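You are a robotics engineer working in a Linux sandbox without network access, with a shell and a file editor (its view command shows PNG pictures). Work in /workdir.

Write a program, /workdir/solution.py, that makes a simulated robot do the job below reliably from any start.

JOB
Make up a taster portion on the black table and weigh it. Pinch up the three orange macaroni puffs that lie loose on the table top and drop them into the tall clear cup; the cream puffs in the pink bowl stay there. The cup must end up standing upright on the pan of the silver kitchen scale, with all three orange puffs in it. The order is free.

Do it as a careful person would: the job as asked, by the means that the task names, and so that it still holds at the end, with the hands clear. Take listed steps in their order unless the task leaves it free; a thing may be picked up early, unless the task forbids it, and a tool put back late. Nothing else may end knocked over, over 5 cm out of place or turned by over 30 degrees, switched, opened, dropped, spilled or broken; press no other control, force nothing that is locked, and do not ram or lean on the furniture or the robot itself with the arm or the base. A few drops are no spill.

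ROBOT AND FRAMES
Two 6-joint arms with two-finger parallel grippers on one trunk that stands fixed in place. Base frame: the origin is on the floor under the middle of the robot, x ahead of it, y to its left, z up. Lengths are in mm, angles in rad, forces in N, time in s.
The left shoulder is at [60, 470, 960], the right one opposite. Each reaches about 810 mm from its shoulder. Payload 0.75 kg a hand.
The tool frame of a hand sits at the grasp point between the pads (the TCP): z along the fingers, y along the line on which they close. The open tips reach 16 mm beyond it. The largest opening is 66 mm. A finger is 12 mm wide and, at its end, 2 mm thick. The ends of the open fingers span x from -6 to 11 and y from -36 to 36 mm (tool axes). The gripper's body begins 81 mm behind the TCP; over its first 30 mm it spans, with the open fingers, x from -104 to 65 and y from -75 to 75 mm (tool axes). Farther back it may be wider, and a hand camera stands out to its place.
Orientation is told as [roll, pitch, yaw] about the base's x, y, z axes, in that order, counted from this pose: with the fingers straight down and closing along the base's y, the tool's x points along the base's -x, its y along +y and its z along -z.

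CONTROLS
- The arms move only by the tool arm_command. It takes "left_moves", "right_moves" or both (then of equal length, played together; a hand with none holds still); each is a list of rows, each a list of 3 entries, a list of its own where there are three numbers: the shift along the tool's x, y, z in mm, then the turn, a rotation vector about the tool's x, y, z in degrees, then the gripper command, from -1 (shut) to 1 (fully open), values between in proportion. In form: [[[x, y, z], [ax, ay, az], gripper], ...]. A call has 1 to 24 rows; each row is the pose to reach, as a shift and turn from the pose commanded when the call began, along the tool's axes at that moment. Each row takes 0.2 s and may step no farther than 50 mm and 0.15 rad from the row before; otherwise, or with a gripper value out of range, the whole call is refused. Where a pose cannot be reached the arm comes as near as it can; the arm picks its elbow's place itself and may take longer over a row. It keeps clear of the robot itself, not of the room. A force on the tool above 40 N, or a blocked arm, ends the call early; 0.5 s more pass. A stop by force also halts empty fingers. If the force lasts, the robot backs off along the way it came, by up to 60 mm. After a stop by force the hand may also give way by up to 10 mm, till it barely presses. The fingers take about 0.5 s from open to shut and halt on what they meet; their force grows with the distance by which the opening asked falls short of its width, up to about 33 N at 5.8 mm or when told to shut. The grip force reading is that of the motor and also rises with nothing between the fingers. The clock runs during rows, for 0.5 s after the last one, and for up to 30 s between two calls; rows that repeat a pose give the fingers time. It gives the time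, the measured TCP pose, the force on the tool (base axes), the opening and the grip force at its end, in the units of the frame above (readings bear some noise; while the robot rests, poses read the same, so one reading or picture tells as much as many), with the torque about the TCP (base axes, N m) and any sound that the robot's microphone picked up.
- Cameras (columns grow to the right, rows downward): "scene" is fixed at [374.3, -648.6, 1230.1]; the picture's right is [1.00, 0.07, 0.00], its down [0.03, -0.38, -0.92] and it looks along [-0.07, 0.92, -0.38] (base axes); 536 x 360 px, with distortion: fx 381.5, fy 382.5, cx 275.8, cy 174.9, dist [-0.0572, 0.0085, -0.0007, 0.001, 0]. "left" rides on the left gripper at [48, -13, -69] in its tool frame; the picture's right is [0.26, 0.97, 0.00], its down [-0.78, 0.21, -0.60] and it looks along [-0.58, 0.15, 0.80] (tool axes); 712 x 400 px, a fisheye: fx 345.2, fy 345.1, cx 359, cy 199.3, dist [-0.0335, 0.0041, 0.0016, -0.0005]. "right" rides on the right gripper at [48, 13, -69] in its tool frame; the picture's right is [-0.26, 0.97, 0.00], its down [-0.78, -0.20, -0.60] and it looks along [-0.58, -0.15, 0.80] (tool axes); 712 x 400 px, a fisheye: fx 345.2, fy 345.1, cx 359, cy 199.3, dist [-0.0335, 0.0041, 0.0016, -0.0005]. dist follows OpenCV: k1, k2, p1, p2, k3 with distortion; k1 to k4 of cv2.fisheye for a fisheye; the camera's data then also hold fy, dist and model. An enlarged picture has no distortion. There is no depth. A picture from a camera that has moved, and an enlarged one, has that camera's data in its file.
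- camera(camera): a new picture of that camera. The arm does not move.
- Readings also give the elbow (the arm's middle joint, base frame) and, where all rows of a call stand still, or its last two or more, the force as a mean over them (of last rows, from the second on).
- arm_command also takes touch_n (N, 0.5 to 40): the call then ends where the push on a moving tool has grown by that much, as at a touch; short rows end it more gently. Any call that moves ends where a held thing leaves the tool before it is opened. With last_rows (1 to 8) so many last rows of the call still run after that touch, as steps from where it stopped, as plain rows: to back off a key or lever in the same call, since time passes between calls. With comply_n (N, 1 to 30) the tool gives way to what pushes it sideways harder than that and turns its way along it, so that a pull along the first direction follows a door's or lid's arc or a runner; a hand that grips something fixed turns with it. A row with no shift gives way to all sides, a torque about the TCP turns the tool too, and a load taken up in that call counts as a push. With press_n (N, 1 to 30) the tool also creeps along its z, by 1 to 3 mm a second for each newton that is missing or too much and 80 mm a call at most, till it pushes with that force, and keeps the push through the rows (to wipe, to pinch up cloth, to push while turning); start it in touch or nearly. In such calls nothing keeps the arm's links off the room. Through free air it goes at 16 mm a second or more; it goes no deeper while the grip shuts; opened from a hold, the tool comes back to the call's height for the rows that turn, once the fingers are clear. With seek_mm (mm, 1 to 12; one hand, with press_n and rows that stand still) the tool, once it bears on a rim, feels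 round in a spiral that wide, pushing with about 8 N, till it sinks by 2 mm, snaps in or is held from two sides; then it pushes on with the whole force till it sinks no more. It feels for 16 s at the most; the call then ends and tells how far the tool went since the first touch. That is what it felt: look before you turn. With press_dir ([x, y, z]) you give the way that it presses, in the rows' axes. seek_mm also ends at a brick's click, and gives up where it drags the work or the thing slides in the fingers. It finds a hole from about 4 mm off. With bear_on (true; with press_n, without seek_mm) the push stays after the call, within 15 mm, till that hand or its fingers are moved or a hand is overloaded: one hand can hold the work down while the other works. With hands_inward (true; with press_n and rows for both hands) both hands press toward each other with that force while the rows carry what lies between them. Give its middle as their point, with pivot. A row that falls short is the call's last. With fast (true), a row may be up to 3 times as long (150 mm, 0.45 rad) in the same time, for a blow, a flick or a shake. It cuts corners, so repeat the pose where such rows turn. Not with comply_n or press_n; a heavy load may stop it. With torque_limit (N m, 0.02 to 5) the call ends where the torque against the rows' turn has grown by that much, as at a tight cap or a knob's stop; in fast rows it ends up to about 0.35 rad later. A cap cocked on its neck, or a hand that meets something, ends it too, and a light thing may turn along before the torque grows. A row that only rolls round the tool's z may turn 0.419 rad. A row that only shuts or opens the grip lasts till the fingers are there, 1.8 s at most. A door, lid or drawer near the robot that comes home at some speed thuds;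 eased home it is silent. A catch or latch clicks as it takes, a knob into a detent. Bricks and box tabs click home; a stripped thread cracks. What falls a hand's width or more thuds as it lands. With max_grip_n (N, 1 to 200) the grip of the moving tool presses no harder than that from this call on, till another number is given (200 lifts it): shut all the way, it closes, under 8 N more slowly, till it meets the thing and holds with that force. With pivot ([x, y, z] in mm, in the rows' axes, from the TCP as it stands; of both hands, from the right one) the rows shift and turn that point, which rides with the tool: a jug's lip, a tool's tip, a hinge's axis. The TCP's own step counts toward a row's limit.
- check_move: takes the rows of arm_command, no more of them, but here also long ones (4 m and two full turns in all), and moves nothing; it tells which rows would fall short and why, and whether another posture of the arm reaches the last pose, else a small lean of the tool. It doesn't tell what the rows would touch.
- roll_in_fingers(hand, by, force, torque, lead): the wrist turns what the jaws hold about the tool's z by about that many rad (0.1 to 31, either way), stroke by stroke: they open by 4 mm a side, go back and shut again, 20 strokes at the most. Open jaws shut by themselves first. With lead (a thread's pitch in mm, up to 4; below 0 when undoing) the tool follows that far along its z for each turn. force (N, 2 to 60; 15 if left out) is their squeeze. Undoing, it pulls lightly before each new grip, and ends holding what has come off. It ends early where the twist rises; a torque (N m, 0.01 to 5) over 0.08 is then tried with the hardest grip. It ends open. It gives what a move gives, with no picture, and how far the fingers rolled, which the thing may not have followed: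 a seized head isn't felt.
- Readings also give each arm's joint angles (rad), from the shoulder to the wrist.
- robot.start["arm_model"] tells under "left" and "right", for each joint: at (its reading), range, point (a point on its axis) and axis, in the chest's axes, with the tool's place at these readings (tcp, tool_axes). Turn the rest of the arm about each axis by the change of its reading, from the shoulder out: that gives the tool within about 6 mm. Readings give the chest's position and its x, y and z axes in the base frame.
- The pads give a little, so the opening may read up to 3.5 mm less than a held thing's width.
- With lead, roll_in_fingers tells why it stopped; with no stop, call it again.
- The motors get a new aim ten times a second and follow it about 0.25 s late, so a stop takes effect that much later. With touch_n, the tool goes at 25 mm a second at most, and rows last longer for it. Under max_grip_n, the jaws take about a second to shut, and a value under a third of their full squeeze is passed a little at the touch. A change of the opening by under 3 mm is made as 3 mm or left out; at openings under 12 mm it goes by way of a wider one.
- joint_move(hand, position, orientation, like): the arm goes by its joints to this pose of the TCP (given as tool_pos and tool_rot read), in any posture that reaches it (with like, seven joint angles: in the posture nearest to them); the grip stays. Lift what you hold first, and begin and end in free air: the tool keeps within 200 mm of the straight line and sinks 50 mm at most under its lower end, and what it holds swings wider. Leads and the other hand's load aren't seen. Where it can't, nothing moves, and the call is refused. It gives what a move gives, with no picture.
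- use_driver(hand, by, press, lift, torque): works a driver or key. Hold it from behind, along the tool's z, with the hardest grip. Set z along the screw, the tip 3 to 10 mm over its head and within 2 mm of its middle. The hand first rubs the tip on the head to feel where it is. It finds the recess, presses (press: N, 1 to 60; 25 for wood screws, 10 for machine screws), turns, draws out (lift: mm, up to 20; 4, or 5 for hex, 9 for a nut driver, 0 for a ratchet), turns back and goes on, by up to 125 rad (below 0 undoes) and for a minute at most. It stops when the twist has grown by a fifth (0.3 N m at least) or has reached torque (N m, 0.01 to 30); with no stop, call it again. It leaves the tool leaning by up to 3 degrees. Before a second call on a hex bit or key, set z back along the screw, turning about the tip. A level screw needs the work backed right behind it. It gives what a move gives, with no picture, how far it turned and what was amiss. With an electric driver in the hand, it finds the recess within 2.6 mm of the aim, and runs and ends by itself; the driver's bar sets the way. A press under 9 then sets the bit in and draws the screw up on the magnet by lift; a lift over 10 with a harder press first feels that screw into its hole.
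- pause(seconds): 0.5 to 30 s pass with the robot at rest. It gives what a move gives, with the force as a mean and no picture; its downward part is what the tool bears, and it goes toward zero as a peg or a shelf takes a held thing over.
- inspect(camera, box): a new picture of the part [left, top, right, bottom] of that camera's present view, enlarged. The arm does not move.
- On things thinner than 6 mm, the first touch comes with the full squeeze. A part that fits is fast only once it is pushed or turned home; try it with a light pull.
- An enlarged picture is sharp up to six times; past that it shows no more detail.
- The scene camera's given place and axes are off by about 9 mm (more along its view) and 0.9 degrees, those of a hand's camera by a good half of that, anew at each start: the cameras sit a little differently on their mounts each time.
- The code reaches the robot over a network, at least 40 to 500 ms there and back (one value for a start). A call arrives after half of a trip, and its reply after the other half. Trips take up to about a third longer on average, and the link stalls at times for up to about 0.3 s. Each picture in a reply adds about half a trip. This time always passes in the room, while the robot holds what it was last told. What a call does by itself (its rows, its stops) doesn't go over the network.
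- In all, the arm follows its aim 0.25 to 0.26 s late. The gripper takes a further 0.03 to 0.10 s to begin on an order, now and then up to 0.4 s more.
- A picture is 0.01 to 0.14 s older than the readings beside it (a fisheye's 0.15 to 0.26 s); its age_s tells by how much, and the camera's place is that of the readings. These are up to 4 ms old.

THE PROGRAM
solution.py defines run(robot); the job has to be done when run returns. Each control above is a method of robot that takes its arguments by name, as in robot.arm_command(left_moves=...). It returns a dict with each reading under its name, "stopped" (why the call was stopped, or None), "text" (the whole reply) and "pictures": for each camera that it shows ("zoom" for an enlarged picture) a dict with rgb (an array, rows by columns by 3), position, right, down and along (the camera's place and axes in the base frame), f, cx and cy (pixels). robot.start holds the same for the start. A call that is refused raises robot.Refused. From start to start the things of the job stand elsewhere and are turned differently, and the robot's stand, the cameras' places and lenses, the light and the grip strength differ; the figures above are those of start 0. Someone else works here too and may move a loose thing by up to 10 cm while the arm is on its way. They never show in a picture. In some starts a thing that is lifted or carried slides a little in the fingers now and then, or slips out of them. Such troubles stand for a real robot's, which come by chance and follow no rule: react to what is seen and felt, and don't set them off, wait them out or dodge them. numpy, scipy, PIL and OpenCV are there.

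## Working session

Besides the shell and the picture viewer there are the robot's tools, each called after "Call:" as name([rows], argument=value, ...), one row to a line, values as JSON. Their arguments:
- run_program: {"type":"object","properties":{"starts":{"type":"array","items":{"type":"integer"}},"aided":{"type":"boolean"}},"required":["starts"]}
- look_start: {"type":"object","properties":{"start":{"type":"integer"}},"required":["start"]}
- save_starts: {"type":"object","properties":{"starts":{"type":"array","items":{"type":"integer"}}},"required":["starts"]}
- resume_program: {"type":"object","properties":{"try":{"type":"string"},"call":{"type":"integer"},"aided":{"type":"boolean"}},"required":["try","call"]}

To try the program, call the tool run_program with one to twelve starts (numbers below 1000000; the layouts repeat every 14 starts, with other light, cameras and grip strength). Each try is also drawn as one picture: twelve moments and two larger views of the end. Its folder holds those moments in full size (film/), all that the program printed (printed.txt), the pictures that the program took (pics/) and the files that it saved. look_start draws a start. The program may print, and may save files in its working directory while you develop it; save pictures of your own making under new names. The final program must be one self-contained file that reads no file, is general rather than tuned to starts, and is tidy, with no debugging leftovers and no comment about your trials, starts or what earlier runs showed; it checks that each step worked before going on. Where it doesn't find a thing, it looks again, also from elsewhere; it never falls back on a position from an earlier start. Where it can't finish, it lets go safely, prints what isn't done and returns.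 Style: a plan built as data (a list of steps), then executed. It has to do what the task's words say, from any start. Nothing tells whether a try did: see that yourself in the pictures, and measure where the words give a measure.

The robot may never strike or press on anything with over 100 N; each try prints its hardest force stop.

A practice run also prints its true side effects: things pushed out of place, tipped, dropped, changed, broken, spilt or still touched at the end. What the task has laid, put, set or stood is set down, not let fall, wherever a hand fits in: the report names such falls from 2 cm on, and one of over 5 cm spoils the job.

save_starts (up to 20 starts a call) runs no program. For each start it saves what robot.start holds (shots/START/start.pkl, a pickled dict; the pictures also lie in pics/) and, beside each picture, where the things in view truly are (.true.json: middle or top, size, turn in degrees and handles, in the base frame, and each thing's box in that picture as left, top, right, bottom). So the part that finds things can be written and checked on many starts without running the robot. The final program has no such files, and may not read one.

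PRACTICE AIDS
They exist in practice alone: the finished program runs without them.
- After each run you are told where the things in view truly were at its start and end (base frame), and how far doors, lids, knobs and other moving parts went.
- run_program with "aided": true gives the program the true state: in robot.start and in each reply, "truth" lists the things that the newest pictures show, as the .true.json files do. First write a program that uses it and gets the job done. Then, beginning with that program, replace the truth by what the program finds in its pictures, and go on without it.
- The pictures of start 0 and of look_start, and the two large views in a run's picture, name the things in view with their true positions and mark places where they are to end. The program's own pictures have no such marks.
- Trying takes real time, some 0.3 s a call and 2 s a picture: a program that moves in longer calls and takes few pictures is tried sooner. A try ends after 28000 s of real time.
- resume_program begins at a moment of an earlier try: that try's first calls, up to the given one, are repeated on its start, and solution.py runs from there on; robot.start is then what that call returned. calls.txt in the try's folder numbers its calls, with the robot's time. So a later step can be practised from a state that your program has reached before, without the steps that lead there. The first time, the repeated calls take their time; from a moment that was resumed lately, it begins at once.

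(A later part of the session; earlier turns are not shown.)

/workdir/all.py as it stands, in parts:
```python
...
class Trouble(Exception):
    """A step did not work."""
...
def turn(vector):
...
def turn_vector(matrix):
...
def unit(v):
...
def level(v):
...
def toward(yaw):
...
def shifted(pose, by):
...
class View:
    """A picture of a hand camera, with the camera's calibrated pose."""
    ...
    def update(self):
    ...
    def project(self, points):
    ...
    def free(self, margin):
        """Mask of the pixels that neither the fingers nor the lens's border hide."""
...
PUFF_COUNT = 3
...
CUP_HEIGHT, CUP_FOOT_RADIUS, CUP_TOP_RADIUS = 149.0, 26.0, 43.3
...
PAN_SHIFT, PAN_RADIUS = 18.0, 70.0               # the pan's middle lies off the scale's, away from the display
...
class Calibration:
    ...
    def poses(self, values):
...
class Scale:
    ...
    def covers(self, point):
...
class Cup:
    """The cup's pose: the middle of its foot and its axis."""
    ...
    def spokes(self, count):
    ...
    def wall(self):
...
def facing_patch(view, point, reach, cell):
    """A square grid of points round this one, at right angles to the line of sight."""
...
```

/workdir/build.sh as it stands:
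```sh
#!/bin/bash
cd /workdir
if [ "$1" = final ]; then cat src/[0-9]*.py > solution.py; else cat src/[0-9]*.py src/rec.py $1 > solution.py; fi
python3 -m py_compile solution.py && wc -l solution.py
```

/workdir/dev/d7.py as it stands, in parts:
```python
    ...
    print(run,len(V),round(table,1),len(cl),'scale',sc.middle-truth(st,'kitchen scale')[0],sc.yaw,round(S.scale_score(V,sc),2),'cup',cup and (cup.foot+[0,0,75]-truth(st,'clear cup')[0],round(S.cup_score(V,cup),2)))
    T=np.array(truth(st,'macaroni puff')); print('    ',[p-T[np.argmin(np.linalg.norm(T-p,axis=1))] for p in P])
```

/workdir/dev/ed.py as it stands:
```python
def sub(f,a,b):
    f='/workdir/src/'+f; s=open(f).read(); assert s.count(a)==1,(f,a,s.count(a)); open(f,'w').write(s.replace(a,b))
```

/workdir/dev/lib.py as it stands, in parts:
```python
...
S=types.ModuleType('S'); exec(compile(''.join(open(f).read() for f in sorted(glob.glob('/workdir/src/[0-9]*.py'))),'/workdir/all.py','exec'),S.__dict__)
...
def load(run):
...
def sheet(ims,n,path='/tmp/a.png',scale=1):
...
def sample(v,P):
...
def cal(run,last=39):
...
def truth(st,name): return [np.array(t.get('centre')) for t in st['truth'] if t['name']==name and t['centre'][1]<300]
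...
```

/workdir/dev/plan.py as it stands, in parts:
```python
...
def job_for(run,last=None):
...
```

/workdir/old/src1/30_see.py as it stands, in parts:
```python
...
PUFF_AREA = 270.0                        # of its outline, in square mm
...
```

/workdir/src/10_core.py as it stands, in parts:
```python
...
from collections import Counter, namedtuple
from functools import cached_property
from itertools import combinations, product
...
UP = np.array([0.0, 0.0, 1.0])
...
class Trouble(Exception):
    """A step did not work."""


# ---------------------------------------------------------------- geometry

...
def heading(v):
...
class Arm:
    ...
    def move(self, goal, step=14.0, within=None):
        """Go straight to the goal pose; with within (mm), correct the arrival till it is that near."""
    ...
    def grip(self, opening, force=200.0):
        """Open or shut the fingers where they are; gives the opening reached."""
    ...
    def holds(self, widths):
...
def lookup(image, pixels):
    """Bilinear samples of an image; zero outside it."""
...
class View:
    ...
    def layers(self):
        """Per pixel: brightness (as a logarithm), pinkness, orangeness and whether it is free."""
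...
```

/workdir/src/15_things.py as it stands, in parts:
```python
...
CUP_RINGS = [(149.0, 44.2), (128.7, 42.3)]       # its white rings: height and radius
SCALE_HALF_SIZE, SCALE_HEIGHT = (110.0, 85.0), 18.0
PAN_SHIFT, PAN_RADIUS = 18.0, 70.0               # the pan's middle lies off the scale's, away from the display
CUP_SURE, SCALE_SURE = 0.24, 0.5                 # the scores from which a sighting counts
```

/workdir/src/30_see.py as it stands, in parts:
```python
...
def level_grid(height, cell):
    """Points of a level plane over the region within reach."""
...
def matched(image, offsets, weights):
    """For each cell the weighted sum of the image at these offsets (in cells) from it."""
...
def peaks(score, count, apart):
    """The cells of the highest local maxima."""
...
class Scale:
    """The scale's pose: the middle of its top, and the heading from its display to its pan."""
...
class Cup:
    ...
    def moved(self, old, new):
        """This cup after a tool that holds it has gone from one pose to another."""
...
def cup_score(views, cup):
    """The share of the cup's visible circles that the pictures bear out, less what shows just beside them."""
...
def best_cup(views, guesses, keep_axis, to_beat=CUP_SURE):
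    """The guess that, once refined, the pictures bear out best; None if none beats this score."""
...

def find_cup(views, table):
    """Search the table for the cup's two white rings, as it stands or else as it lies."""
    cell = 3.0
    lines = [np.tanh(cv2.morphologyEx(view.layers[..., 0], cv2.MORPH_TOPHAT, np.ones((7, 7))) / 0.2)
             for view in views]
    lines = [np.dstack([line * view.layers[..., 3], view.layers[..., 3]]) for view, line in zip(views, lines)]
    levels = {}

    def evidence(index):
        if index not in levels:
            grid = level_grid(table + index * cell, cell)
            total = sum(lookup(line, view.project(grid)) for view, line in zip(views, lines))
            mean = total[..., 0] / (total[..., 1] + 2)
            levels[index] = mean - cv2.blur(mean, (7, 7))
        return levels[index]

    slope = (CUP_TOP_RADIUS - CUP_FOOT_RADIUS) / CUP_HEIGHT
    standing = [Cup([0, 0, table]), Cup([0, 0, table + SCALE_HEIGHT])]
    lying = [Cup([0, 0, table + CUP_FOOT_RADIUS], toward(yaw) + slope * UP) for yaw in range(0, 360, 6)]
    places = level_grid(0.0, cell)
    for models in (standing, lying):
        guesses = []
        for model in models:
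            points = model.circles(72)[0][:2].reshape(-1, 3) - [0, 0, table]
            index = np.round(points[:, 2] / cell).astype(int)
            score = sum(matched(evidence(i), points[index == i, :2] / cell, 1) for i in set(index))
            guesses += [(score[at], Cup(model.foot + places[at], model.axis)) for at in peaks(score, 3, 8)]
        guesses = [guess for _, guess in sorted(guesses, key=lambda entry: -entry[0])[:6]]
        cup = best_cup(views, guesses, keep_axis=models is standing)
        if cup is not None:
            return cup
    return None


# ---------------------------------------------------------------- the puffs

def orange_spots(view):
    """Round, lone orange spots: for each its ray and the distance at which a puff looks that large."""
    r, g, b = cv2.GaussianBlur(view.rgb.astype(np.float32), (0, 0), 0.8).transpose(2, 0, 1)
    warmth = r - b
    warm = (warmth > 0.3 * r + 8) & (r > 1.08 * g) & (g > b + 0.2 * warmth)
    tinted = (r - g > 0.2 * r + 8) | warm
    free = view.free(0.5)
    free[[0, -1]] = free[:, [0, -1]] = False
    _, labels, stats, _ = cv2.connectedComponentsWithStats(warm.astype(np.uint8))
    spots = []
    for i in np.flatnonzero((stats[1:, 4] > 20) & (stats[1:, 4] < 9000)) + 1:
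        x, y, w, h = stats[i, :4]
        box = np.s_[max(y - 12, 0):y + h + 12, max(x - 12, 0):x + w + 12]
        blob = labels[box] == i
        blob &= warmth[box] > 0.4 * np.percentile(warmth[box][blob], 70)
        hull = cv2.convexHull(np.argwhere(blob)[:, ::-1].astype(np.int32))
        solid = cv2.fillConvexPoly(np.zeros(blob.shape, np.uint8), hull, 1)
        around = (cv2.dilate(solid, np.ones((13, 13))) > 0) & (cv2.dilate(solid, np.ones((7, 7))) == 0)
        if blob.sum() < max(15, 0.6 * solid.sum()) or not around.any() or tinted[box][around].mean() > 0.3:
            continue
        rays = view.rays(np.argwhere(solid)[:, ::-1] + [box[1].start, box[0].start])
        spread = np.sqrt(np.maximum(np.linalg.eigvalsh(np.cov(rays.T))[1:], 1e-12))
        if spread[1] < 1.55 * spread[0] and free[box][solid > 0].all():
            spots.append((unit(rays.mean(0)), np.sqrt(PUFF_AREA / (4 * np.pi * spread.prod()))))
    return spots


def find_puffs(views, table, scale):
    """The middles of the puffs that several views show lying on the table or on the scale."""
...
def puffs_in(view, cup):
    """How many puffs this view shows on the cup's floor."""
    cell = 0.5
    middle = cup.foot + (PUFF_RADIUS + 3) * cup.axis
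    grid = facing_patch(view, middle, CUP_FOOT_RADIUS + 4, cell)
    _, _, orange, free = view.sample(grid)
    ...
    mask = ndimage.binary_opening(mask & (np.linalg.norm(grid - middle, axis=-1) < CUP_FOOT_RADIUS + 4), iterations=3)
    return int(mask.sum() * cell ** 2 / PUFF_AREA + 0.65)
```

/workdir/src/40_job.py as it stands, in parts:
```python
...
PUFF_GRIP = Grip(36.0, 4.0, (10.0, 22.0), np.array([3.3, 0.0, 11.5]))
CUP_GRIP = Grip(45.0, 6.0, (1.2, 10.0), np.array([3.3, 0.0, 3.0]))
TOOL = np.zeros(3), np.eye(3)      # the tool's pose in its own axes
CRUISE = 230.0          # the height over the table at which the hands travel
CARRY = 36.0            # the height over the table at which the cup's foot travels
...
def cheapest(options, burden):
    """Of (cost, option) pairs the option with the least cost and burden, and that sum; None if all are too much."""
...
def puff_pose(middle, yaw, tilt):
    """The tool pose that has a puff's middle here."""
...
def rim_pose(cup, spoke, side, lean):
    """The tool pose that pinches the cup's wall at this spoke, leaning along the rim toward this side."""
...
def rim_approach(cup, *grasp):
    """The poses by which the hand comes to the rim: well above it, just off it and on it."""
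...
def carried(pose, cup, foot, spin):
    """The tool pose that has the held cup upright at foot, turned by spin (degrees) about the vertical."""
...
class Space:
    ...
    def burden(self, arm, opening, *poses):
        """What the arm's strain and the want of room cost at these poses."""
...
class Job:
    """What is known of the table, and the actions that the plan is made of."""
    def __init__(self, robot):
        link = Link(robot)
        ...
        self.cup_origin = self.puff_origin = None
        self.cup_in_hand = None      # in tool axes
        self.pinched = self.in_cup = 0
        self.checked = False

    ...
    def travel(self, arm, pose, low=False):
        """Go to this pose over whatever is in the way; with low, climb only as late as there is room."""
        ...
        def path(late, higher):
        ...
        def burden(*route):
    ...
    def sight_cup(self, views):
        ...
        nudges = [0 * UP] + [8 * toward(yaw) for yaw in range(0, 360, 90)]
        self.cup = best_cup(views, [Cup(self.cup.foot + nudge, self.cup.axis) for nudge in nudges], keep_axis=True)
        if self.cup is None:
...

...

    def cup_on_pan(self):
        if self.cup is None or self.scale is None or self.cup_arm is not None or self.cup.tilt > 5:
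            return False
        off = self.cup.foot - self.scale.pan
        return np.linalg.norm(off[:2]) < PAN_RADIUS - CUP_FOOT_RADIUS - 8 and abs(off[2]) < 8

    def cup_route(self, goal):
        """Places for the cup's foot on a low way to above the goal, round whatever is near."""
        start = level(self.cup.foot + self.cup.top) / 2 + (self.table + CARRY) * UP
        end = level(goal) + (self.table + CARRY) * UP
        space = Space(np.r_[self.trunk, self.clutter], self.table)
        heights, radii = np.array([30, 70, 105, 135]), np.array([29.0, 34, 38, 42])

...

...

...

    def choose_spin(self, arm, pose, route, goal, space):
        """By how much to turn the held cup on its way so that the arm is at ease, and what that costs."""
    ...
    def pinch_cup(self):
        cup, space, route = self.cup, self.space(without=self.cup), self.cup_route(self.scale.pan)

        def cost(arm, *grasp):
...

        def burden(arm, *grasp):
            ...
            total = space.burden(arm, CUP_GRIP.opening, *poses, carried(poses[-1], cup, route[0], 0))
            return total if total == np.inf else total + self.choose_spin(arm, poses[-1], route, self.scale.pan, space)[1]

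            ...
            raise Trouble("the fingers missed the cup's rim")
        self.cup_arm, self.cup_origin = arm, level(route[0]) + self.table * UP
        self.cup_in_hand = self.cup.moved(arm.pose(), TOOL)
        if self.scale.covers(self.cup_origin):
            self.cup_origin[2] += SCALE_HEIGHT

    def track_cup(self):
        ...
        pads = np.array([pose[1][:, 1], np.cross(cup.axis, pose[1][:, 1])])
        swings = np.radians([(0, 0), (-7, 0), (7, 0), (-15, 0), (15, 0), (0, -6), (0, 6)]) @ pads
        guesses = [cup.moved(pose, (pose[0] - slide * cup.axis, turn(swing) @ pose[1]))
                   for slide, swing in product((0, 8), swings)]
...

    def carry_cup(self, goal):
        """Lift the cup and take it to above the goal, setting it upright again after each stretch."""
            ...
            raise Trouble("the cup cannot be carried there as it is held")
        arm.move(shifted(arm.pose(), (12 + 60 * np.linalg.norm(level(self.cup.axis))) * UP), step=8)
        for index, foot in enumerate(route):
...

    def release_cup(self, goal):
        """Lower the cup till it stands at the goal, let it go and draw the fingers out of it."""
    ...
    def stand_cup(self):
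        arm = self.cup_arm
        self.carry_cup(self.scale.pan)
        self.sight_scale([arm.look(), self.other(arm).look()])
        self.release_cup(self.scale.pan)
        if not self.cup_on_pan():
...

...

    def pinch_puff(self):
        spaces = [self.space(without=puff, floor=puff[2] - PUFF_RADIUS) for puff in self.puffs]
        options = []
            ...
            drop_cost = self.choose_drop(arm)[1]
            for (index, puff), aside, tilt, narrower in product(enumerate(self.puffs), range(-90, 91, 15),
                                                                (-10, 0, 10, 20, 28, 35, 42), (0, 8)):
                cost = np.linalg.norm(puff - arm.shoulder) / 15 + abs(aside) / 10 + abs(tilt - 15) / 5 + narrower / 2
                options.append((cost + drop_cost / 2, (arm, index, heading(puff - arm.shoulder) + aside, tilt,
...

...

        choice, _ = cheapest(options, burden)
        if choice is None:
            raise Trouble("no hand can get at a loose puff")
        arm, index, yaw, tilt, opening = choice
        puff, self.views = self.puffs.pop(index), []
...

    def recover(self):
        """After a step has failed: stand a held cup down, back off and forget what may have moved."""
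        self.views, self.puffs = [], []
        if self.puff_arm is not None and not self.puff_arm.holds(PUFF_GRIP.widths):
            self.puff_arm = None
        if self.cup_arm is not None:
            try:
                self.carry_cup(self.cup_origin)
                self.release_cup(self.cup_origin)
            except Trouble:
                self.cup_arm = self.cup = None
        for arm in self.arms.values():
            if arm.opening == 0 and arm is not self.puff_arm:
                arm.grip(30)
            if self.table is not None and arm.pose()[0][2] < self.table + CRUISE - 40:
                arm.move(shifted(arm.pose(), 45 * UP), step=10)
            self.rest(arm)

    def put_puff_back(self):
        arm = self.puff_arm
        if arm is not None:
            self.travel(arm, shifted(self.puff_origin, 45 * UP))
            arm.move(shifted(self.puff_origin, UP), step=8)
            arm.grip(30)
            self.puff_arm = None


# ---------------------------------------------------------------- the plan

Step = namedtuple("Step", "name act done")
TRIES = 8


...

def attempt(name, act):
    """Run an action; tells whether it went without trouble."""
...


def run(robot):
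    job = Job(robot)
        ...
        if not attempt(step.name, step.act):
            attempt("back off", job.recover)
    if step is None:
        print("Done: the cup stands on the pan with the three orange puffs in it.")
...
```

```bash
cd /workdir && python3 dev/rep.py runs/012_* | grep grips | cut -c1-175; cd dev; cat > d12.py <<'EOF'
from lib import *
st,log,arms,views=cal('011_start7')
L=open('/workdir/runs/011_start7/notes.txt').read().splitlines()
ends=[int(l.split()[0]) for l in L if l.split()[1]=='puffs']; print(ends)
V=[v for v in views if ends[1]-38<v.call<=ends[1]]
ims=[]
for v in V:
    p=v.project(np.array([408,-70,726.])).round().astype(int)
    im=np.pad(v.rgb,((300,300),(300,300),(0,0)))[np.clip(p[1],-250,650)+270:np.clip(p[1],-250,650)+330,np.clip(p[0],-250,950)+270:np.clip(p[0],-250,950)+330]
    ims.append(cv2.resize(im,None,fx=2.5,fy=2.5,interpolation=cv2.INTER_CUBIC))
sheet(ims,8)
EOF
python3 d12.py
```

```text
   grips l:2.7/6.1 r:13.6/3.3 l:13.9/5.3 l:13.6/4.9 | track t2.7,2.7 t2.6,2.7 t0.2,2.7 t0.2,2.7 t0.7,2.7 t0.5,2.7 t0.1,2.7 t0.3,2.7 | n ['1', '2', '3', '3'] 
   grips l:3.3/7.8 r:13.3/4.9 r:14.4/3.4 r:13.7/4.4 | track t4.5,3.3 t4.7,3.3 t0.1,3.3 t2.5,3.0 t0.3,3.0 t0.3,3.0 t0.1,3.0 t0.2,3.0 | n ['1', '2', '3', '3'] 
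   grips l:4.0/4.2 r:13.8/4.8 r:13.5/5.7 r:14.5/3.2 | track t2.9,4.0 t2.7,4.0 t0.2,4.0 t0.1,4.0 t0.1,4.0 t0.2,4.0 t0.3,4.0 t0.3,4.0 | n ['1', '2', '3', '3'] 
   grips l:3.9/6.0 r:13.7/4.2 r:14.0/4.3 r:14.0/3.1 | track t3.9,3.9 t3.8,3.9 t0.2,3.9 t0.4,3.9 t0.3,3.9 t0.1,3.9 t0.1,3.9 t0.2,3.9 | n ['1', '2', '3', '3'] 
   grips l:4.1/7.0 r:13.3/5.3 r:13.9/4.5 r:14.2/4.5 | track t1.9,4.1 t2.0,4.1 t0.1,4.1 t1.2,4.1 t0.4,4.1 t0.1,4.1 t0.2,4.1 t0.1,4.1 | n ['1', '2', '3', '3'] 
   grips l:2.8/7.0 r:14.3/5.2 r:14.3/4.9 r:14.0/5.1 | track t3.8,2.8 t3.6,2.8 t0.2,2.8 t0.2,2.8 t0.1,2.8 t0.1,2.8 t0.2,2.8 t0.1,2.8 | n ['1', '2', '3', '3'] 
   grips l:2.9/7.9 r:14.4/6.1 r:14.4/5.1 l:14.8/3.2 | track t0.7,2.9 t0.8,2.9 t0.5,2.9 t0.4,2.9 t0.3,2.9 t0.2,2.9 | n ['1', '2', '3', '3'] 
   grips l:4.1/6.6 r:14.4/4.4 r:13.9/4.5 l:14.9/2.8 | track t5.0,4.1 t5.1,4.1 t0.5,4.1 t1.6,4.1 t0.1,4.1 t0.3,4.1 t0.1,4.1 t0.3,4.1 | n ['1', '2', '3', '3'] 
   grips l:5.1/6.9 r:13.4/6.1 r:14.3/5.5 r:14.1/4.0 | track t3.3,5.1 t2.1,5.3 t0.1,5.1 t0.0,5.1 t11.4,4.0 t0.3,4.0 t0.3,4.0 t0.2,4.0 | n ['1', '2', '3', '3'] 
   grips l:3.1/6.4 r:13.6/4.2 r:15.0/3.1 r:14.3/4.6 | track t0.0,3.1 t0.1,3.1 t0.1,3.1 t0.4,3.1 t0.9,3.1 t0.1,3.1 t0.2,3.1 t0.1,3.1 | n ['1', '2', '3', '3'] 
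   grips l:4.6/8.3 r:13.9/5.6 r:14.1/5.2 r:13.6/5.9 | track t2.8,4.6 t2.5,4.4 t0.2,4.4 t0.3,4.4 t0.2,4.4 t0.2,4.4 t0.1,4.4 t0.3,4.4 | n ['1', '2', '3', '3'] 
   grips l:4.2/11.2 r:14.0/5.3 r:13.2/4.5 r:14.2/3.6 | track t7.1,4.2 t7.3,4.2 t0.4,4.2 t0.2,4.2 t0.1,4.2 t0.0,4.2 t0.1,4.2 t0.1,4.2 | n ['1', '2', '3', '3'] 
[79, 156, 199, 248, 297, 346, 389, 438, 487]
```

View /tmp/a.png

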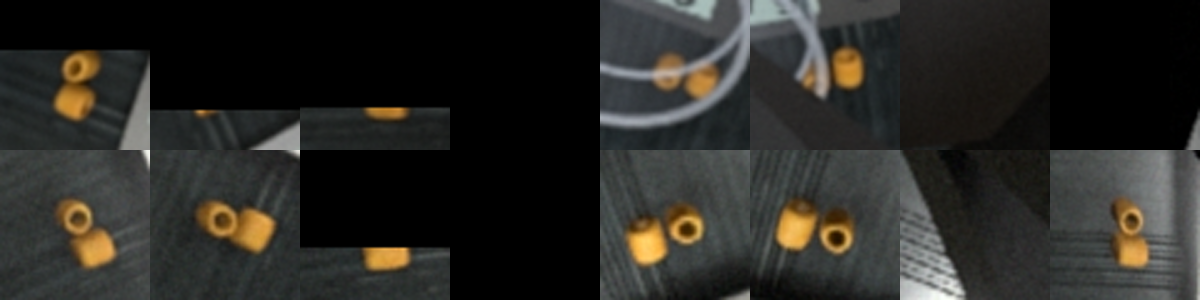

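```bash
cd /workdir/dev && python3 - <<'EOF'
from ed import sub
f='30_see.py'
sub(f,'''def orange_spots(view):
    """Round, lone orange spots: for each its ray and the distance at which a puff looks that large."""
''','''def orange_patches(view):
    """The pixels of each solid orange patch that lies apart from other warm colours."""
''')
sub(f,'''    spots = []
    for i in''','''    for i in''')
sub(f,'''        if blob.sum() < max(15, 0.6 * solid.sum()) or not around.any() or tinted[box][around].mean() > 0.3:
            continue
        rays = view.rays(np.argwhere(solid)[:, ::-1] + [box[1].start, box[0].start])
        spread = np.sqrt(np.maximum(np.linalg.eigvalsh(np.cov(rays.T))[1:], 1e-12))
        if spread[1] < 1.55 * spread[0] and free[box][solid > 0].all():
            spots.append((unit(rays.mean(0)), np.sqrt(PUFF_AREA / (4 * np.pi * spread.prod()))))
    return spots
''','''        lone = around.any() and tinted[box][around].mean() < 0.3
        if lone and blob.sum() > max(15, 0.6 * solid.sum()) and free[box][solid > 0].all():
            yield np.argwhere(solid)[:, ::-1] + [box[1].start, box[0].start]


def orange_spots(view):
    """Round patches, or round parts of them: for each its ray and the distance at which a puff looks that large."""
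    for pixels, count in product(orange_patches(view), range(1, PUFF_COUNT + 1)):
        rays = view.rays(pixels)
        labels = cv2.kmeans(np.float32(rays), count, None, (cv2.TERM_CRITERIA_MAX_ITER, 10, 0), 3,
                            cv2.KMEANS_PP_CENTERS)[1].ravel()
        parts = [rays[labels == label] for label in range(count)]
        spreads = np.sqrt(np.maximum([np.linalg.eigvalsh(np.cov(part.T, bias=True))[1:] for part in parts], 1e-12))
        if (spreads[:, 1] < 1.55 * spreads[:, 0]).all():
            for part, spread in zip(parts, spreads):
                yield unit(part.mean(0)), np.sqrt(PUFF_AREA / (4 * np.pi * spread.prod()))
''')
EOF
cat > d13.py <<'EOF'
from lib import *
import re,glob
for d in sorted(glob.glob('/workdir/runs/0[01][089012]_*/notes.txt')):
    run=d.split('/')[-2]
    if len(sys.argv)>1 and not re.search(sys.argv[1],run): continue
    st,log,arms,views=cal(run); L=open(d).read().splitlines()
    table=float([l for l in L if l.split()[1]=='table'][0].split()[2])
    m=re.search(r'\[(.*)\] (\d+)',[l for l in L if l.split()[1]=='scale'][0]); sc=S.Scale([float(x) for x in m.group(1).split()],int(m.group(2)))
    sets=[[v for v in views if 0<v.call<39]]
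    if run[:3]=='011':
        ends=[int(l.split()[0]) for l in L if l.split()[1]=='puffs'][1:4]
        sets+=[[v for v in views if e-(40 if e>160 else 38)<v.call<=e] for e in ends]
    for V in sets:
        P=S.find_puffs(V,table,sc)
        T=np.unique([t['centre'] for v in V for t in v.truth or [] if t['name']=='macaroni puff' and t['centre'][1]<290],axis=0)
        e=[np.linalg.norm((T-p)[:,:2],axis=1).min() for p in P]
        print(run[2:].replace('start',''),len(P),np.round(e).astype(int),[p for p,x in zip(P,e) if x>9] or '',end='; ')
EOF
time python3 d13.py; python3 -c "
import json,glob
for t in json.load(open(glob.glob('/workdir/shots/0/pics/*scene*.true.json')[0])):
    if 'scale' in t['name'] : print(t)"
```

```text
8_1 3 [2 2 2] ; 8_3 3 [4 3 4] ; 9_10 3 [2 3 2] ; 9_11 3 [0 1 2] ; 9_4 3 [6 9 8] ; 9_5 3 [8 8 9] ; 9_7 3 [4 4 4] ; 9_9 3 [2 2 2] ; 0_0 3 [3 3 3] ; 0_12 3 [1 3 1] ; 0_13 3 [1 0 0] ; 0_14 3 [2 2 2] ; 0_15 3 [2 2 2] ; 0_16 3 [5 4 3] ; 0_17 3 [5 5 5] ; 0_2 3 [4 3 2] ; 0_6 3 [2 2 2] ; 0_8 3 [1 1 1] ; 1_0 3 [3 3 3] ; 1_2 3 [3 3 2] ; 1_5 3 [7 6 6] ; 1_5 3 [6 5 5] ; 1_5 3 [5 4 7] ; 1_5 3 [6 5 5] ; 1_6 3 [2 2 2] ; 1_7 3 [4 4 3] ; 1_7 3 [4 6 5] ; 1_7 3 [6 4 6] ; 1_7 3 [4 6 5] ; 2_18 3 [6 8 8] ; 2_19 3 [7 8 8] ; 2_20 3 [2 2 2] ; 2_21 3 [3 2 2] ; 2_23 3 [3 3 3] ; 2_24 3 [2 2 2] ; 2_25 3 [2 3 3] ; 2_26 3 [1 1 2] ; 2_27 3 [1 0 0] ; 2_28 3 [3 3 3] ; 2_29 3 [3 4 4] ; 2_30 3 [4 3 3] ; 
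real	0m20.239s
user	0m17.725s
sys	0m2.847s
Traceback (most recent call last):
  File "<string>", line 4, in <module>
    if 'scale' in t['name'] : print(t)
                  ~^^^^^^^^
TypeError: string indices must be integers, not 'str'
```

```bash
cd /workdir/dev && grep -o '{[^{]*scale[^}]*}' <(python3 -c "
import json,glob
print(json.load(open(glob.glob('/workdir/shots/0/pics/*scene*.true.json')[0])))") | cut -c1-260; cat plan.py | head -40
```

```text
{'name': 'kitchen scale pan', 'top': [380.0, 148.0, 738.0], 'size': [146.0, 140.0], 'yaw': 0.0}
{'name': 'kitchen scale', 'centre': [380.0, 130.0, 729.0], 'size': [170.0, 220.0, 18.0], 'yaw': 0.0, 'tilt': 0, 'foot_top_z': [720.0, 738.0], 'box': [264, 221, 342, 275]}
{'name': 'kitchen scale tare button', 'centre': [435.0, 44.0, 739.0], 'handles': [[435.0, 44.0, 741.0]], 'moves': 'slides', 'axis': [0.0, 0.0, -1.0], 'now': -0.0, 'shut_open': [0.0, 2.0], 'box': [325, 263, 332, 268]}
# offline check of the choices on logged surveys
from lib import *
class Stop(Exception): pass
def job_for(run,last=None):
    st,log,arms,views=cal(run); job=S.Job(types.SimpleNamespace(start=st))
    for h in S.HANDS: job.arms[h].offset,job.arms[h].mount=arms[h].offset,arms[h].mount
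    job.views=[v for v in views if v.tcp[2]>950][:18]
    job.table,job.tops=S.map_table(job.views); job.fill_clutter(); job.seek_scale(); job.seek_cup(); job.seek_puffs(); return job
if __name__=='__main__':
  for run in sys.argv[1:]:
    job=job_for(run); print('==',run,job.cup.foot,job.scale.pan,len(job.clutter))
    ch=S.cheapest; res=[]
    def spy(o,b):
        r=ch(o,b); res.append(r); return r
    S.cheapest=spy
    def stop(*a): raise Stop
    job.rest=stop
    t=time.time()
    try: job.pinch_cup()
    except Stop: pass
    (arm,spoke,side,lean),c=res[-1]; pose=S.rim_pose(job.cup,spoke,side,lean); route=job.cup_route(job.scale.pan)
    print('cup',arm.hand,round(S.heading(spoke)),side,lean,round(c,1),arm.posture(*pose),job.choose_spin(arm,pose,route,job.scale.pan,job.space(without=job.cup)),len(route),round(time.time()-t,1))
    job.cup=S.Cup(job.scale.pan)
    for a in job.arms.values():
        p,c=job.choose_drop(a); print('drop',a.hand,round(c,1),p and (round(S.angle_between(p[1][:,2],-S.UP)),a.posture(*p)))
    while job.puffs:
        P=list(job.puffs); t=time.time()
        try: job.pinch_puff()
        except Stop: pass
        (arm,i,yaw,tilt,op),c=res[-1]; print('puff',P[i],arm.hand,round(yaw),tilt,op,round(c,1),arm.posture(*S.puff_pose(P[i],yaw,tilt)),round(time.time()-t,1))
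    S.cheapest=ch
  for a in job.arms.values():
    print([round(a.strain(a.posture(np.array([x,a.side*y,z]),S.attitude(a.side*yaw,tilt,a.side*bank))),1) for d in S.DETOURS for x,y,z,yaw,tilt,bank in S.SURVEY+d])
```

```bash
cd /workdir/dev && python3 - <<'EOF'
from ed import sub
f='40_job.py'
sub(f,'''    def pinch_puff(self):
        spaces =''','''    def choose_pinch(self):
        """The arm, the loose puff, the hand's yaw and tilt and its opening that leave most room; or None."""
        spaces =''')
sub(f,'''            for (index, puff), aside, tilt, narrower in product(enumerate(self.puffs), range(-90, 91, 15),
                                                                (-10, 0, 10, 20, 28, 35, 42), (0, 8)):
''','''            for (index, puff), aside, tilt, narrower in product(enumerate(self.puffs), range(-120, 121, 15),
                                                                (-35, -20, -10, 0, 10, 20, 28, 35, 42, 46), (0, 8)):
''')
sub(f,'''        choice, _ = cheapest(options, burden)
        if choice is None:
            raise Trouble("no hand can get at a loose puff")
''','''        return cheapest(options, burden)[0]

    def pinch_puff(self):
        choice = self.choose_pinch()
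        if choice is None:
            away = min((level(self.scale.pan - puff) for puff in self.puffs), key=np.linalg.norm)
            if np.linalg.norm(away) < 3 * CUP_TOP_RADIUS:
                self.cup_aside = (PAN_RADIUS - CUP_FOOT_RADIUS - 12) * unit(away)
            raise Trouble("no hand can get at a loose puff")
''')
sub(f,'''        self.cup_in_hand = None      # in tool axes
''','''        self.cup_in_hand = None      # in tool axes
        self.cup_aside = np.zeros(3)         # how far off the pan's middle the cup is to stand, to clear a puff
''')
sub(f,'''    def cup_on_pan(self):
''','''    def cup_goal(self):
        return self.scale.pan + self.cup_aside

    def cup_on_pan(self):
''')
sub(f,'''        off = self.cup.foot - self.scale.pan
        return np.linalg.norm(off[:2]) < PAN_RADIUS - CUP_FOOT_RADIUS - 8 and abs(off[2]) < 8
''','''        off = self.cup.foot - self.cup_goal()
        return np.linalg.norm(off[:2]) < 16 and abs(off[2]) < 8
''')
sub(f,'''        cup, space, route = self.cup, self.space(without=self.cup), self.cup_route(self.scale.pan)
''','''        cup, goal = self.cup, self.cup_goal()
        space, route = self.space(without=cup), self.cup_route(goal)
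''')
sub(f,'self.choose_spin(arm, poses[-1], route, self.scale.pan, space)','self.choose_spin(arm, poses[-1], route, goal, space)')
sub(f,'self.carry_cup(self.scale.pan)','self.carry_cup(self.cup_goal())')
sub(f,'self.release_cup(self.scale.pan)','self.release_cup(self.cup_goal())')
EOF
cat > d14.py <<'EOF'
from plan import *
import functools
run=sys.argv[1]; job=job_for(run); job.cup=S.Cup(job.scale.pan); print(job.scale.middle)
drop=job.choose_drop; cache={}
job.choose_drop=lambda a:cache.setdefault((a.hand,tuple(job.cup.foot)),None) or cache.__setitem__((a.hand,tuple(job.cup.foot)),drop(a)) or cache[(a.hand,tuple(job.cup.foot))]
ys=np.arange(job.scale.middle[1]+120,-240,-22)
print('   ',' '.join('%4d'%y for y in ys))
for x in np.arange(600,270,-22):
    row=[]
    for y in ys:
        p=np.array([x,y,job.table+8.]); on=job.scale.covers(p)
        if on: p[2]+=18
        if np.linalg.norm((p-job.scale.pan)[:2])<34 or (not on and (np.abs(job.scale.axes@(p-job.scale.middle))<np.array(S.SCALE_HALF_SIZE)+7).all()): row.append('    '); continue
        job.puffs=[p]; job.cup=S.Cup(job.scale.pan); c=job.choose_pinch(); m=' '
        if c is None and np.linalg.norm((p-job.scale.pan)[:2])<130:
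            job.cup=S.Cup(job.scale.pan+32*S.unit(S.level(job.scale.pan-p))); c=job.choose_pinch(); m='*'
        row.append('   -' if c is None else '%s%3d'%(c[0].hand[0] if m==' ' else c[0].hand[0].upper(),c[3]))
    print(x,' '.join(row),flush=True)
EOF
time python3 d14.py 010_start0
```

```text
[378.   132.   736.85]
     252  230  208  186  164  142  120   98   76   54   32   10  -12  -34  -56  -78 -100 -122 -144 -166 -188 -210 -232
600    -    -    - l 35 l 28 l 28 l 28 l 28 l 35 l 35 l 42 l 46    -    -    -    -    -    -    - r 42 r 28 r 20 r 20
578    - l 42 l 35 l 28 l 20 l 20 l 20 l 28 l 28 l 28 l 35 l 42    -    -    -    -    -    -    - r 28 r 35 r 28 r 20
556 l 42 l-35 l 35 l 28 l 20 l 20 l 20 l 20 l 20 l 28 l 28 l 35 l 35    -    -    -    -    -    - r 42 r 42 r 28 r 20
534 l 35 l 28 l 28 l 20 l 10 l 10 l 10 l 20 l 20 l 20 l 28 l 28 l 28 l 35    -    -    -    -    - r 46 r 42 r 35 r 20
512 l 35 l 28 l 10 l  0 l  0 l 10 l 10 l 10 l 10 l 20 l 20 l 28 l 28 l 35    -    -    -    -    -    - r 35 r 28 r 20
490    - l-10 l-10 l-10 l-10 l 20 l 10 l  0 l 10 l 20 l 20 l 20 l 28 r 28 r 28 r 20 r 35    - r 46 r 35 r 35 r 20 r 10
468    -                                                   l 20 l 20 r 20 r 20 r 20 r 35 r 35 r 35 r 28 r 20 r 20 r 10
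446    -    -    - l-20 L-20 l 35 l-35 r 42 r 35 r 28 l 10 r 28 r 20 r 10 r 20 r 20 r 20 r 20 r 20 r 20 r 20 r 10 r 10
424    -    - L  0 l-35 L-20 L-20 L-20 l 42 r 35 r 28 l 10 r 20 r 20 r 10 r 10 r 10 r 20 r 10 r 10 r 10 r 10 r 10 r 10
402    -    -    - L-35           L-35 r 46 r 42 r 35 r 20 r 20 r 20 r 10 r 10 r 10 r 10 r 10 r 10 r 10 r 10 r 10 r 10
380 l 46 l-20 L-20    -                r 46 l-35 l 28 l  0 r 20 r 10 r 10 r 10 r 10 r 10 r 10 r 10 r 10 r 10 r 10 r 10
358 l 28 l 28    - L 46           L 42 r 46 l 42 l 28 l  0 r 20 r 10 r 10 r 10 r 10 r 10 r 10 r 10 r 10 r 10 r 10 r 10
336 l 20 l 35 L 46 l 42 l 46 l 46 l 46 l 42 l 35 l 20 l  0 r 20 l 10 r 10 r 10 r 10 r 10 r 10 r 10 r 10 r 10 r  0 r  0
314 l 20 l 28 l 35 l 42 l 42 l 42 l 42 l-35 l-20 l  0 l  0 r 20 l 10 r 10 r 10 r 10 r 10 r 10 r 10 r 10 r  0 r  0 r  0
292 l 20                                                   r 10 l 10 r 10 r 10 r 10 r 10 r 10 r 10 r 10 r  0 r  0 r  0
real	1m16.267s
user	1m14.343s
sys	0m0.561s
```

```bash
cd /workdir/dev && cat > d15.py <<'EOF'
from plan import *
from itertools import product
job=job_for('010_start0'); job.puffs=[]
print(np.degrees(job.arms['left'].limits).round().tolist())
slope=(S.CUP_TOP_RADIUS-S.CUP_FOOT_RADIUS)/S.CUP_HEIGHT
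def path_ok(arm,space,a,b):
    sw=S.turn_vector(b[1]@a[1].T)
    return space.burden(arm,10,*[(a[0]+t*(b[0]-a[0]),S.turn(t*sw)@a[1]) for t in (1,.75,.5,.25)])
for foot in ((500,120),(500,200),(560,100),(620,130),(490,40)):
  out=[]
  for yaw in range(0,360,30):
    cup=S.Cup([*foot,job.table+26],S.toward(yaw)+slope*S.UP); job.cup=cup
    space=job.space(without=cup)
    if space.tree.query(cup.wall())[0].min()<4: out.append('      x   '); continue
    start=S.level(cup.foot+cup.top)/2+(job.table+36)*S.UP
    res={}
    for name,leans in (('pos',(30,38,45,52,60)),('neg',(-30,-38,-45,-52,-60))):
        best=None
        for arm,spoke,side,lean in product(job.arms.values(),cup.spokes(24),(-1,1),leans):
            pose=S.rim_pose(cup,spoke,side,lean)
            if pose[1][2,2]>-0.3: continue
            c=space.burden(arm,45,*S.rim_approach(cup,spoke,side,lean))
            if c==np.inf: continue
            best=best or 'g'
            up=S.shifted(pose,72*S.UP)
            for spin in sorted(range(-150,151,30),key=abs):
                if path_ok(arm,space,up,S.carried(pose,cup,start,spin))<np.inf:
                    best='%s%d'%(arm.hand[0],spin); break
            if best!='g': break
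        res[name]=best or '-'
    out.append('%5s/%-4s'%(res['pos'],res['neg']))
  print(foot,' '.join(out),flush=True)
EOF
time python3 d15.py
```

```text
[[-175.0, 175.0], [-104.0, 70.0], [2.0, 178.0], [-175.0, 175.0], [-105.0, 126.0], [-175.0, 175.0]]
(500, 120)     -/-          x          x          x          x          x          x          x          x          x          x        -/-   
(500, 200)       x          x          x          x          x          x          x          x          x          x        -/-        -/-   
(560, 100)     -/-        -/-          x          x          x          x          x          x          x          x          x        -/-   
(620, 130)     -/-        -/-          x          x          x     l-60/l-120  l120/l-120   l30/l30        x          x        -/-        -/-   
(490, 40)     -/-        -/-        -/-          x          x          x          x          x          x          x          x          x   
real	0m10.355s
user	0m10.188s
sys	0m0.525s
```

```bash
cd /workdir/dev && cat > d16.py <<'EOF'
from lib import *
import re,glob
from scipy import ndimage
def ratio(view,cup):
    cell=0.5; middle=cup.foot+(S.PUFF_RADIUS+3)*cup.axis
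    grid=S.facing_patch(view,middle,S.CUP_FOOT_RADIUS+4,cell)
    _,_,orange,free=view.sample(grid)
    mask=(cv2.GaussianBlur(orange,(0,0),1.5)>0.5)&free
    mask=ndimage.binary_opening(mask&(np.linalg.norm(grid-middle,axis=-1)<S.CUP_FOOT_RADIUS+4),iterations=3)
    return mask.sum()*cell**2/S.PUFF_AREA
R={1:[],2:[],3:[]}
for d in sorted(glob.glob('/workdir/runs/0[01][0892]_*/notes.txt')):
    run=d.split('/')[-2]; st,log,arms,views=cal(run); L=open(d).read().splitlines(); link=arms['left'].link
    for i,l in enumerate(L):
        if l.split()[1]=='count':
            n=int(l.split()[0]); foot=[float(x) for x in re.search(r'\[(.*?)\]',L[i-1]).group(1).split()]
            name,kw,r=log[n-1]; 
            for _,_,q in log[:n]: link.state.update(q)
            R[int(l.split()[2])].append(ratio(S.View(arms[kw['camera']],r['pictures']['zoom']),S.Cup(foot)))
for k,v in R.items(): print(k,len(v),np.percentile(v,[0,10,50,90,100]))
EOF
python3 d16.py
```

```text
1 30 [0.72 0.83 0.93 1.   1.07]
2 30 [1.46 1.73 1.84 2.   2.08]
3 60 [2.41 2.52 2.72 2.94 3.01]
```

```bash
cd /workdir/dev && python3 - <<'EOF'
from ed import sub
s=open('../src/30_see.py').read()
a=s.index('def find_cup'); b=s.index('# ---------------------------------------------------------------- the puffs')
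s=s[:a]+'''def find_cup(views, table):
    """Search for the two white rings of a cup that stands on the table or on the scale; None if none shows."""
    cell = 3.0
    lines = []
    for view in views:
        bright, free = view.layers[..., 0], view.layers[..., 3]
        line = np.tanh(cv2.morphologyEx(bright, cv2.MORPH_TOPHAT, np.ones((7, 7))) / 0.2)
        lines.append(np.dstack([line * free, free]))

    def ring_score(height, radius):
        grid = level_grid(height, cell)
        total = sum(lookup(line, view.project(grid)) for view, line in zip(views, lines))
        mean = total[..., 0] / (total[..., 1] + 2)
        return matched(mean - cv2.blur(mean, (7, 7)), [radius / cell * toward(yaw)[:2] for yaw in range(0, 360, 5)], 1)

    guesses = []
    for floor in (table, table + SCALE_HEIGHT):
        score = sum(ring_score(floor + height, radius) for height, radius in CUP_RINGS)
        guesses += [Cup(level_grid(floor, cell)[at]) for at in peaks(score, 3, 8)]
    return best_cup(views, guesses, keep_axis=True)


'''+s[b:]
open('../src/30_see.py','w').write(s)
sub('30_see.py','PUFF_AREA + 0.65)','PUFF_AREA + 0.75)')
sub('15_things.py','0.24, 0.5 ','0.24, 0.6 ')
f='40_job.py'
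sub(f,'Cup(self.cup.foot + nudge, self.cup.axis)','Cup(self.cup.foot + nudge)')
sub(f,' or self.cup_arm is not None or self.cup.tilt > 5:',' or self.cup_arm is not None:')
sub(f,'''        start = level(self.cup.foot + self.cup.top) / 2 + (self.table + CARRY) * UP
        end = level(goal) + (self.table + CARRY) * UP
''','''        start, end = (level(place) + (self.table + CARRY) * UP for place in (self.cup.foot, goal))
''')
sub(f,'''        self.cup_arm, self.cup_origin = arm, level(route[0]) + self.table * UP
        self.cup_in_hand = self.cup.moved(arm.pose(), TOOL)
        if self.scale.covers(self.cup_origin):
            self.cup_origin[2] += SCALE_HEIGHT
''','''        self.cup_arm, self.cup_origin = arm, self.cup.foot
        self.cup_in_hand = self.cup.moved(arm.pose(), TOOL)
''')
sub(f,'''        swings = np.radians([(0, 0), (-7, 0), (7, 0), (-15, 0), (15, 0), (0, -6), (0, 6)]) @ pads
''','''        swings = np.radians([(angle, 0) for angle in range(-35, 36, 7)] + [(0, -6), (0, 6)]) @ pads
''')
sub(f,'(12 + 60 * np.linalg.norm(level(self.cup.axis))) * UP','15 * UP')
s=open('../src/'+f).read()
a=s.index('    def recover(self):'); b=s.index('    def put_puff_back')
s=s[:a]+'''    def recover(self):
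        """After a step has failed: stand a held cup down, back off and forget what may have moved."""
        self.views, self.puffs = [], []
        if self.puff_arm is not None and not self.puff_arm.holds(PUFF_GRIP.widths):
            self.puff_arm = None
        if self.cup_arm is not None and not attempt("put the cup back", self.put_cup_back):
            attempt("lower the cup", self.lower_cup)
        for arm in self.arms.values():
            attempt(f"free the {arm.hand} hand", partial(self.free_hand, arm))
        for arm in self.arms.values():
            attempt(f"rest the {arm.hand} hand", partial(self.rest, arm))

    def put_cup_back(self):
        self.carry_cup(self.cup_origin)
        self.release_cup(self.cup_origin)

    def lower_cup(self):
        """Give the cup up; if it is still held, first lower it onto what is below it."""
        arm, self.cup_arm, self.cup = self.cup_arm, None, None
        if arm is not None and arm.holds(CUP_GRIP.widths):
            foot = self.cup_in_hand.moved(TOOL, arm.pose()).foot
            floor = self.scale.middle[2] if self.scale is not None and self.scale.covers(foot) else self.table
            arm.move(shifted(arm.pose(), (floor + 3 - foot[2]) * UP), step=4)

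    def free_hand(self, arm):
        """Open the fingers unless they hold a puff, and lift them straight out of whatever they are in."""
        if arm.opening == 0 and arm is not self.puff_arm:
            arm.grip(30)
        if self.table is not None and arm.pose()[0][2] < self.table + CRUISE - 40:
            arm.move(shifted(arm.pose(), 45 * UP), step=10)

'''+s[b:]
a=s.index('def attempt(name, act):'); b=s.index('def run(robot):')
att=s[a:b]; s=s[:a]+s[b:]
s=s.replace('''            attempt("back off", job.recover)
''','''            job.recover()
''').replace('''    attempt("back off", job.recover)
''','''    job.recover()
''')
open('../src/'+f,'w').write(s)
sub('10_core.py','''    """A step did not work."""

''','''    """A step did not work."""


'''+att.rstrip()+'\n\n')
sub('10_core.py','from functools import cached_property','from functools import cached_property, partial')
EOF
cat > ../src/fault.py <<'EOF'


def _inject():
    mode={}
    init=Job.__init__
    def i2(j,robot):
        init(j,robot)
        x=[t['centre'][0] for t in robot.start['truth'] if t['name']=='clear cup'][0]
        mode['m']=MODES[int(x)]; mode['n']=0; print('mode',mode['m'])
    Job.__init__=i2
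    def letgo(arm):
        arm.grip(25)
        arm.move(shifted(arm.pose(),25*UP)); arm.grip(0,6.0)
    track=Job.track_cup
    def t2(j):
        mode['n']+=1
        if mode['m'][0]=='cup' and mode['n']==mode['m'][1]: letgo(j.cup_arm)
        track(j)
    Job.track_cup=t2
    drop=Job.drop_puff
    def d2(j):
        m=mode['m']
        if m[0] in ('puff','lay','pair') and j.in_cup==1 and 'done' not in mode:
            mode['done']=1; arm=j.puff_arm
            at=(j.puffs[0] if m[0]=='pair' else j.cup.foot)+np.array(m[1],float)
            yaw,tilt=heading(at-arm.shoulder)+m[2],m[3]
            j.travel(arm,puff_pose(at+60*UP,yaw,tilt))
            arm.move(puff_pose(at,yaw,tilt),step=8,within=3)
            letgo(arm)
        drop(j)
    Job.drop_puff=d2
MODES={573:('puff',(0,-70,90),0,30),546:('pair',(0,-17,3),30,10),537:('lay',(-30,-40,12),0,44),528:('cup',5),598:('puff',(20,-45,130),0,44)}
_inject()
EOF
cd .. && ./build.sh src/fault.py && cd dev && cat > /tmp/t.py <<'EOF'
import sys; sys.path.insert(0,'/workdir/dev')
from lib import *
import re,glob
for d in sorted(glob.glob('/workdir/runs/01[02]_*/notes.txt')):
    run=d.split('/')[-2]; st,log,arms,views=cal(run); L=open(d).read().splitlines()
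    table=float([l for l in L if l.split()[1]=='table'][0].split()[2]); V=[v for v in views if 0<v.call<38]
    c=S.find_cup(V,table); print(np.linalg.norm(c.foot+[0,0,75]-truth(st,'clear cup')[0]).round(),round(S.cup_score(V,c),2),end='; ')
EOF
python3 /tmp/t.py
```

```text
1481 solution.py
4.0 0.52; 5.0 0.4; 4.0 0.53; 3.0 0.52; 4.0 0.5; 7.0 0.5; 8.0 0.5; 7.0 0.52; 3.0 0.51; 2.0 0.48; 10.0 0.53; 8.0 0.53; 2.0 0.52; 5.0 0.54; 5.0 0.49; 4.0 0.51; 2.0 0.52; 5.0 0.45; 5.0 0.52; 3.0 0.52; 5.0 0.53; 8.0 0.51; 
```

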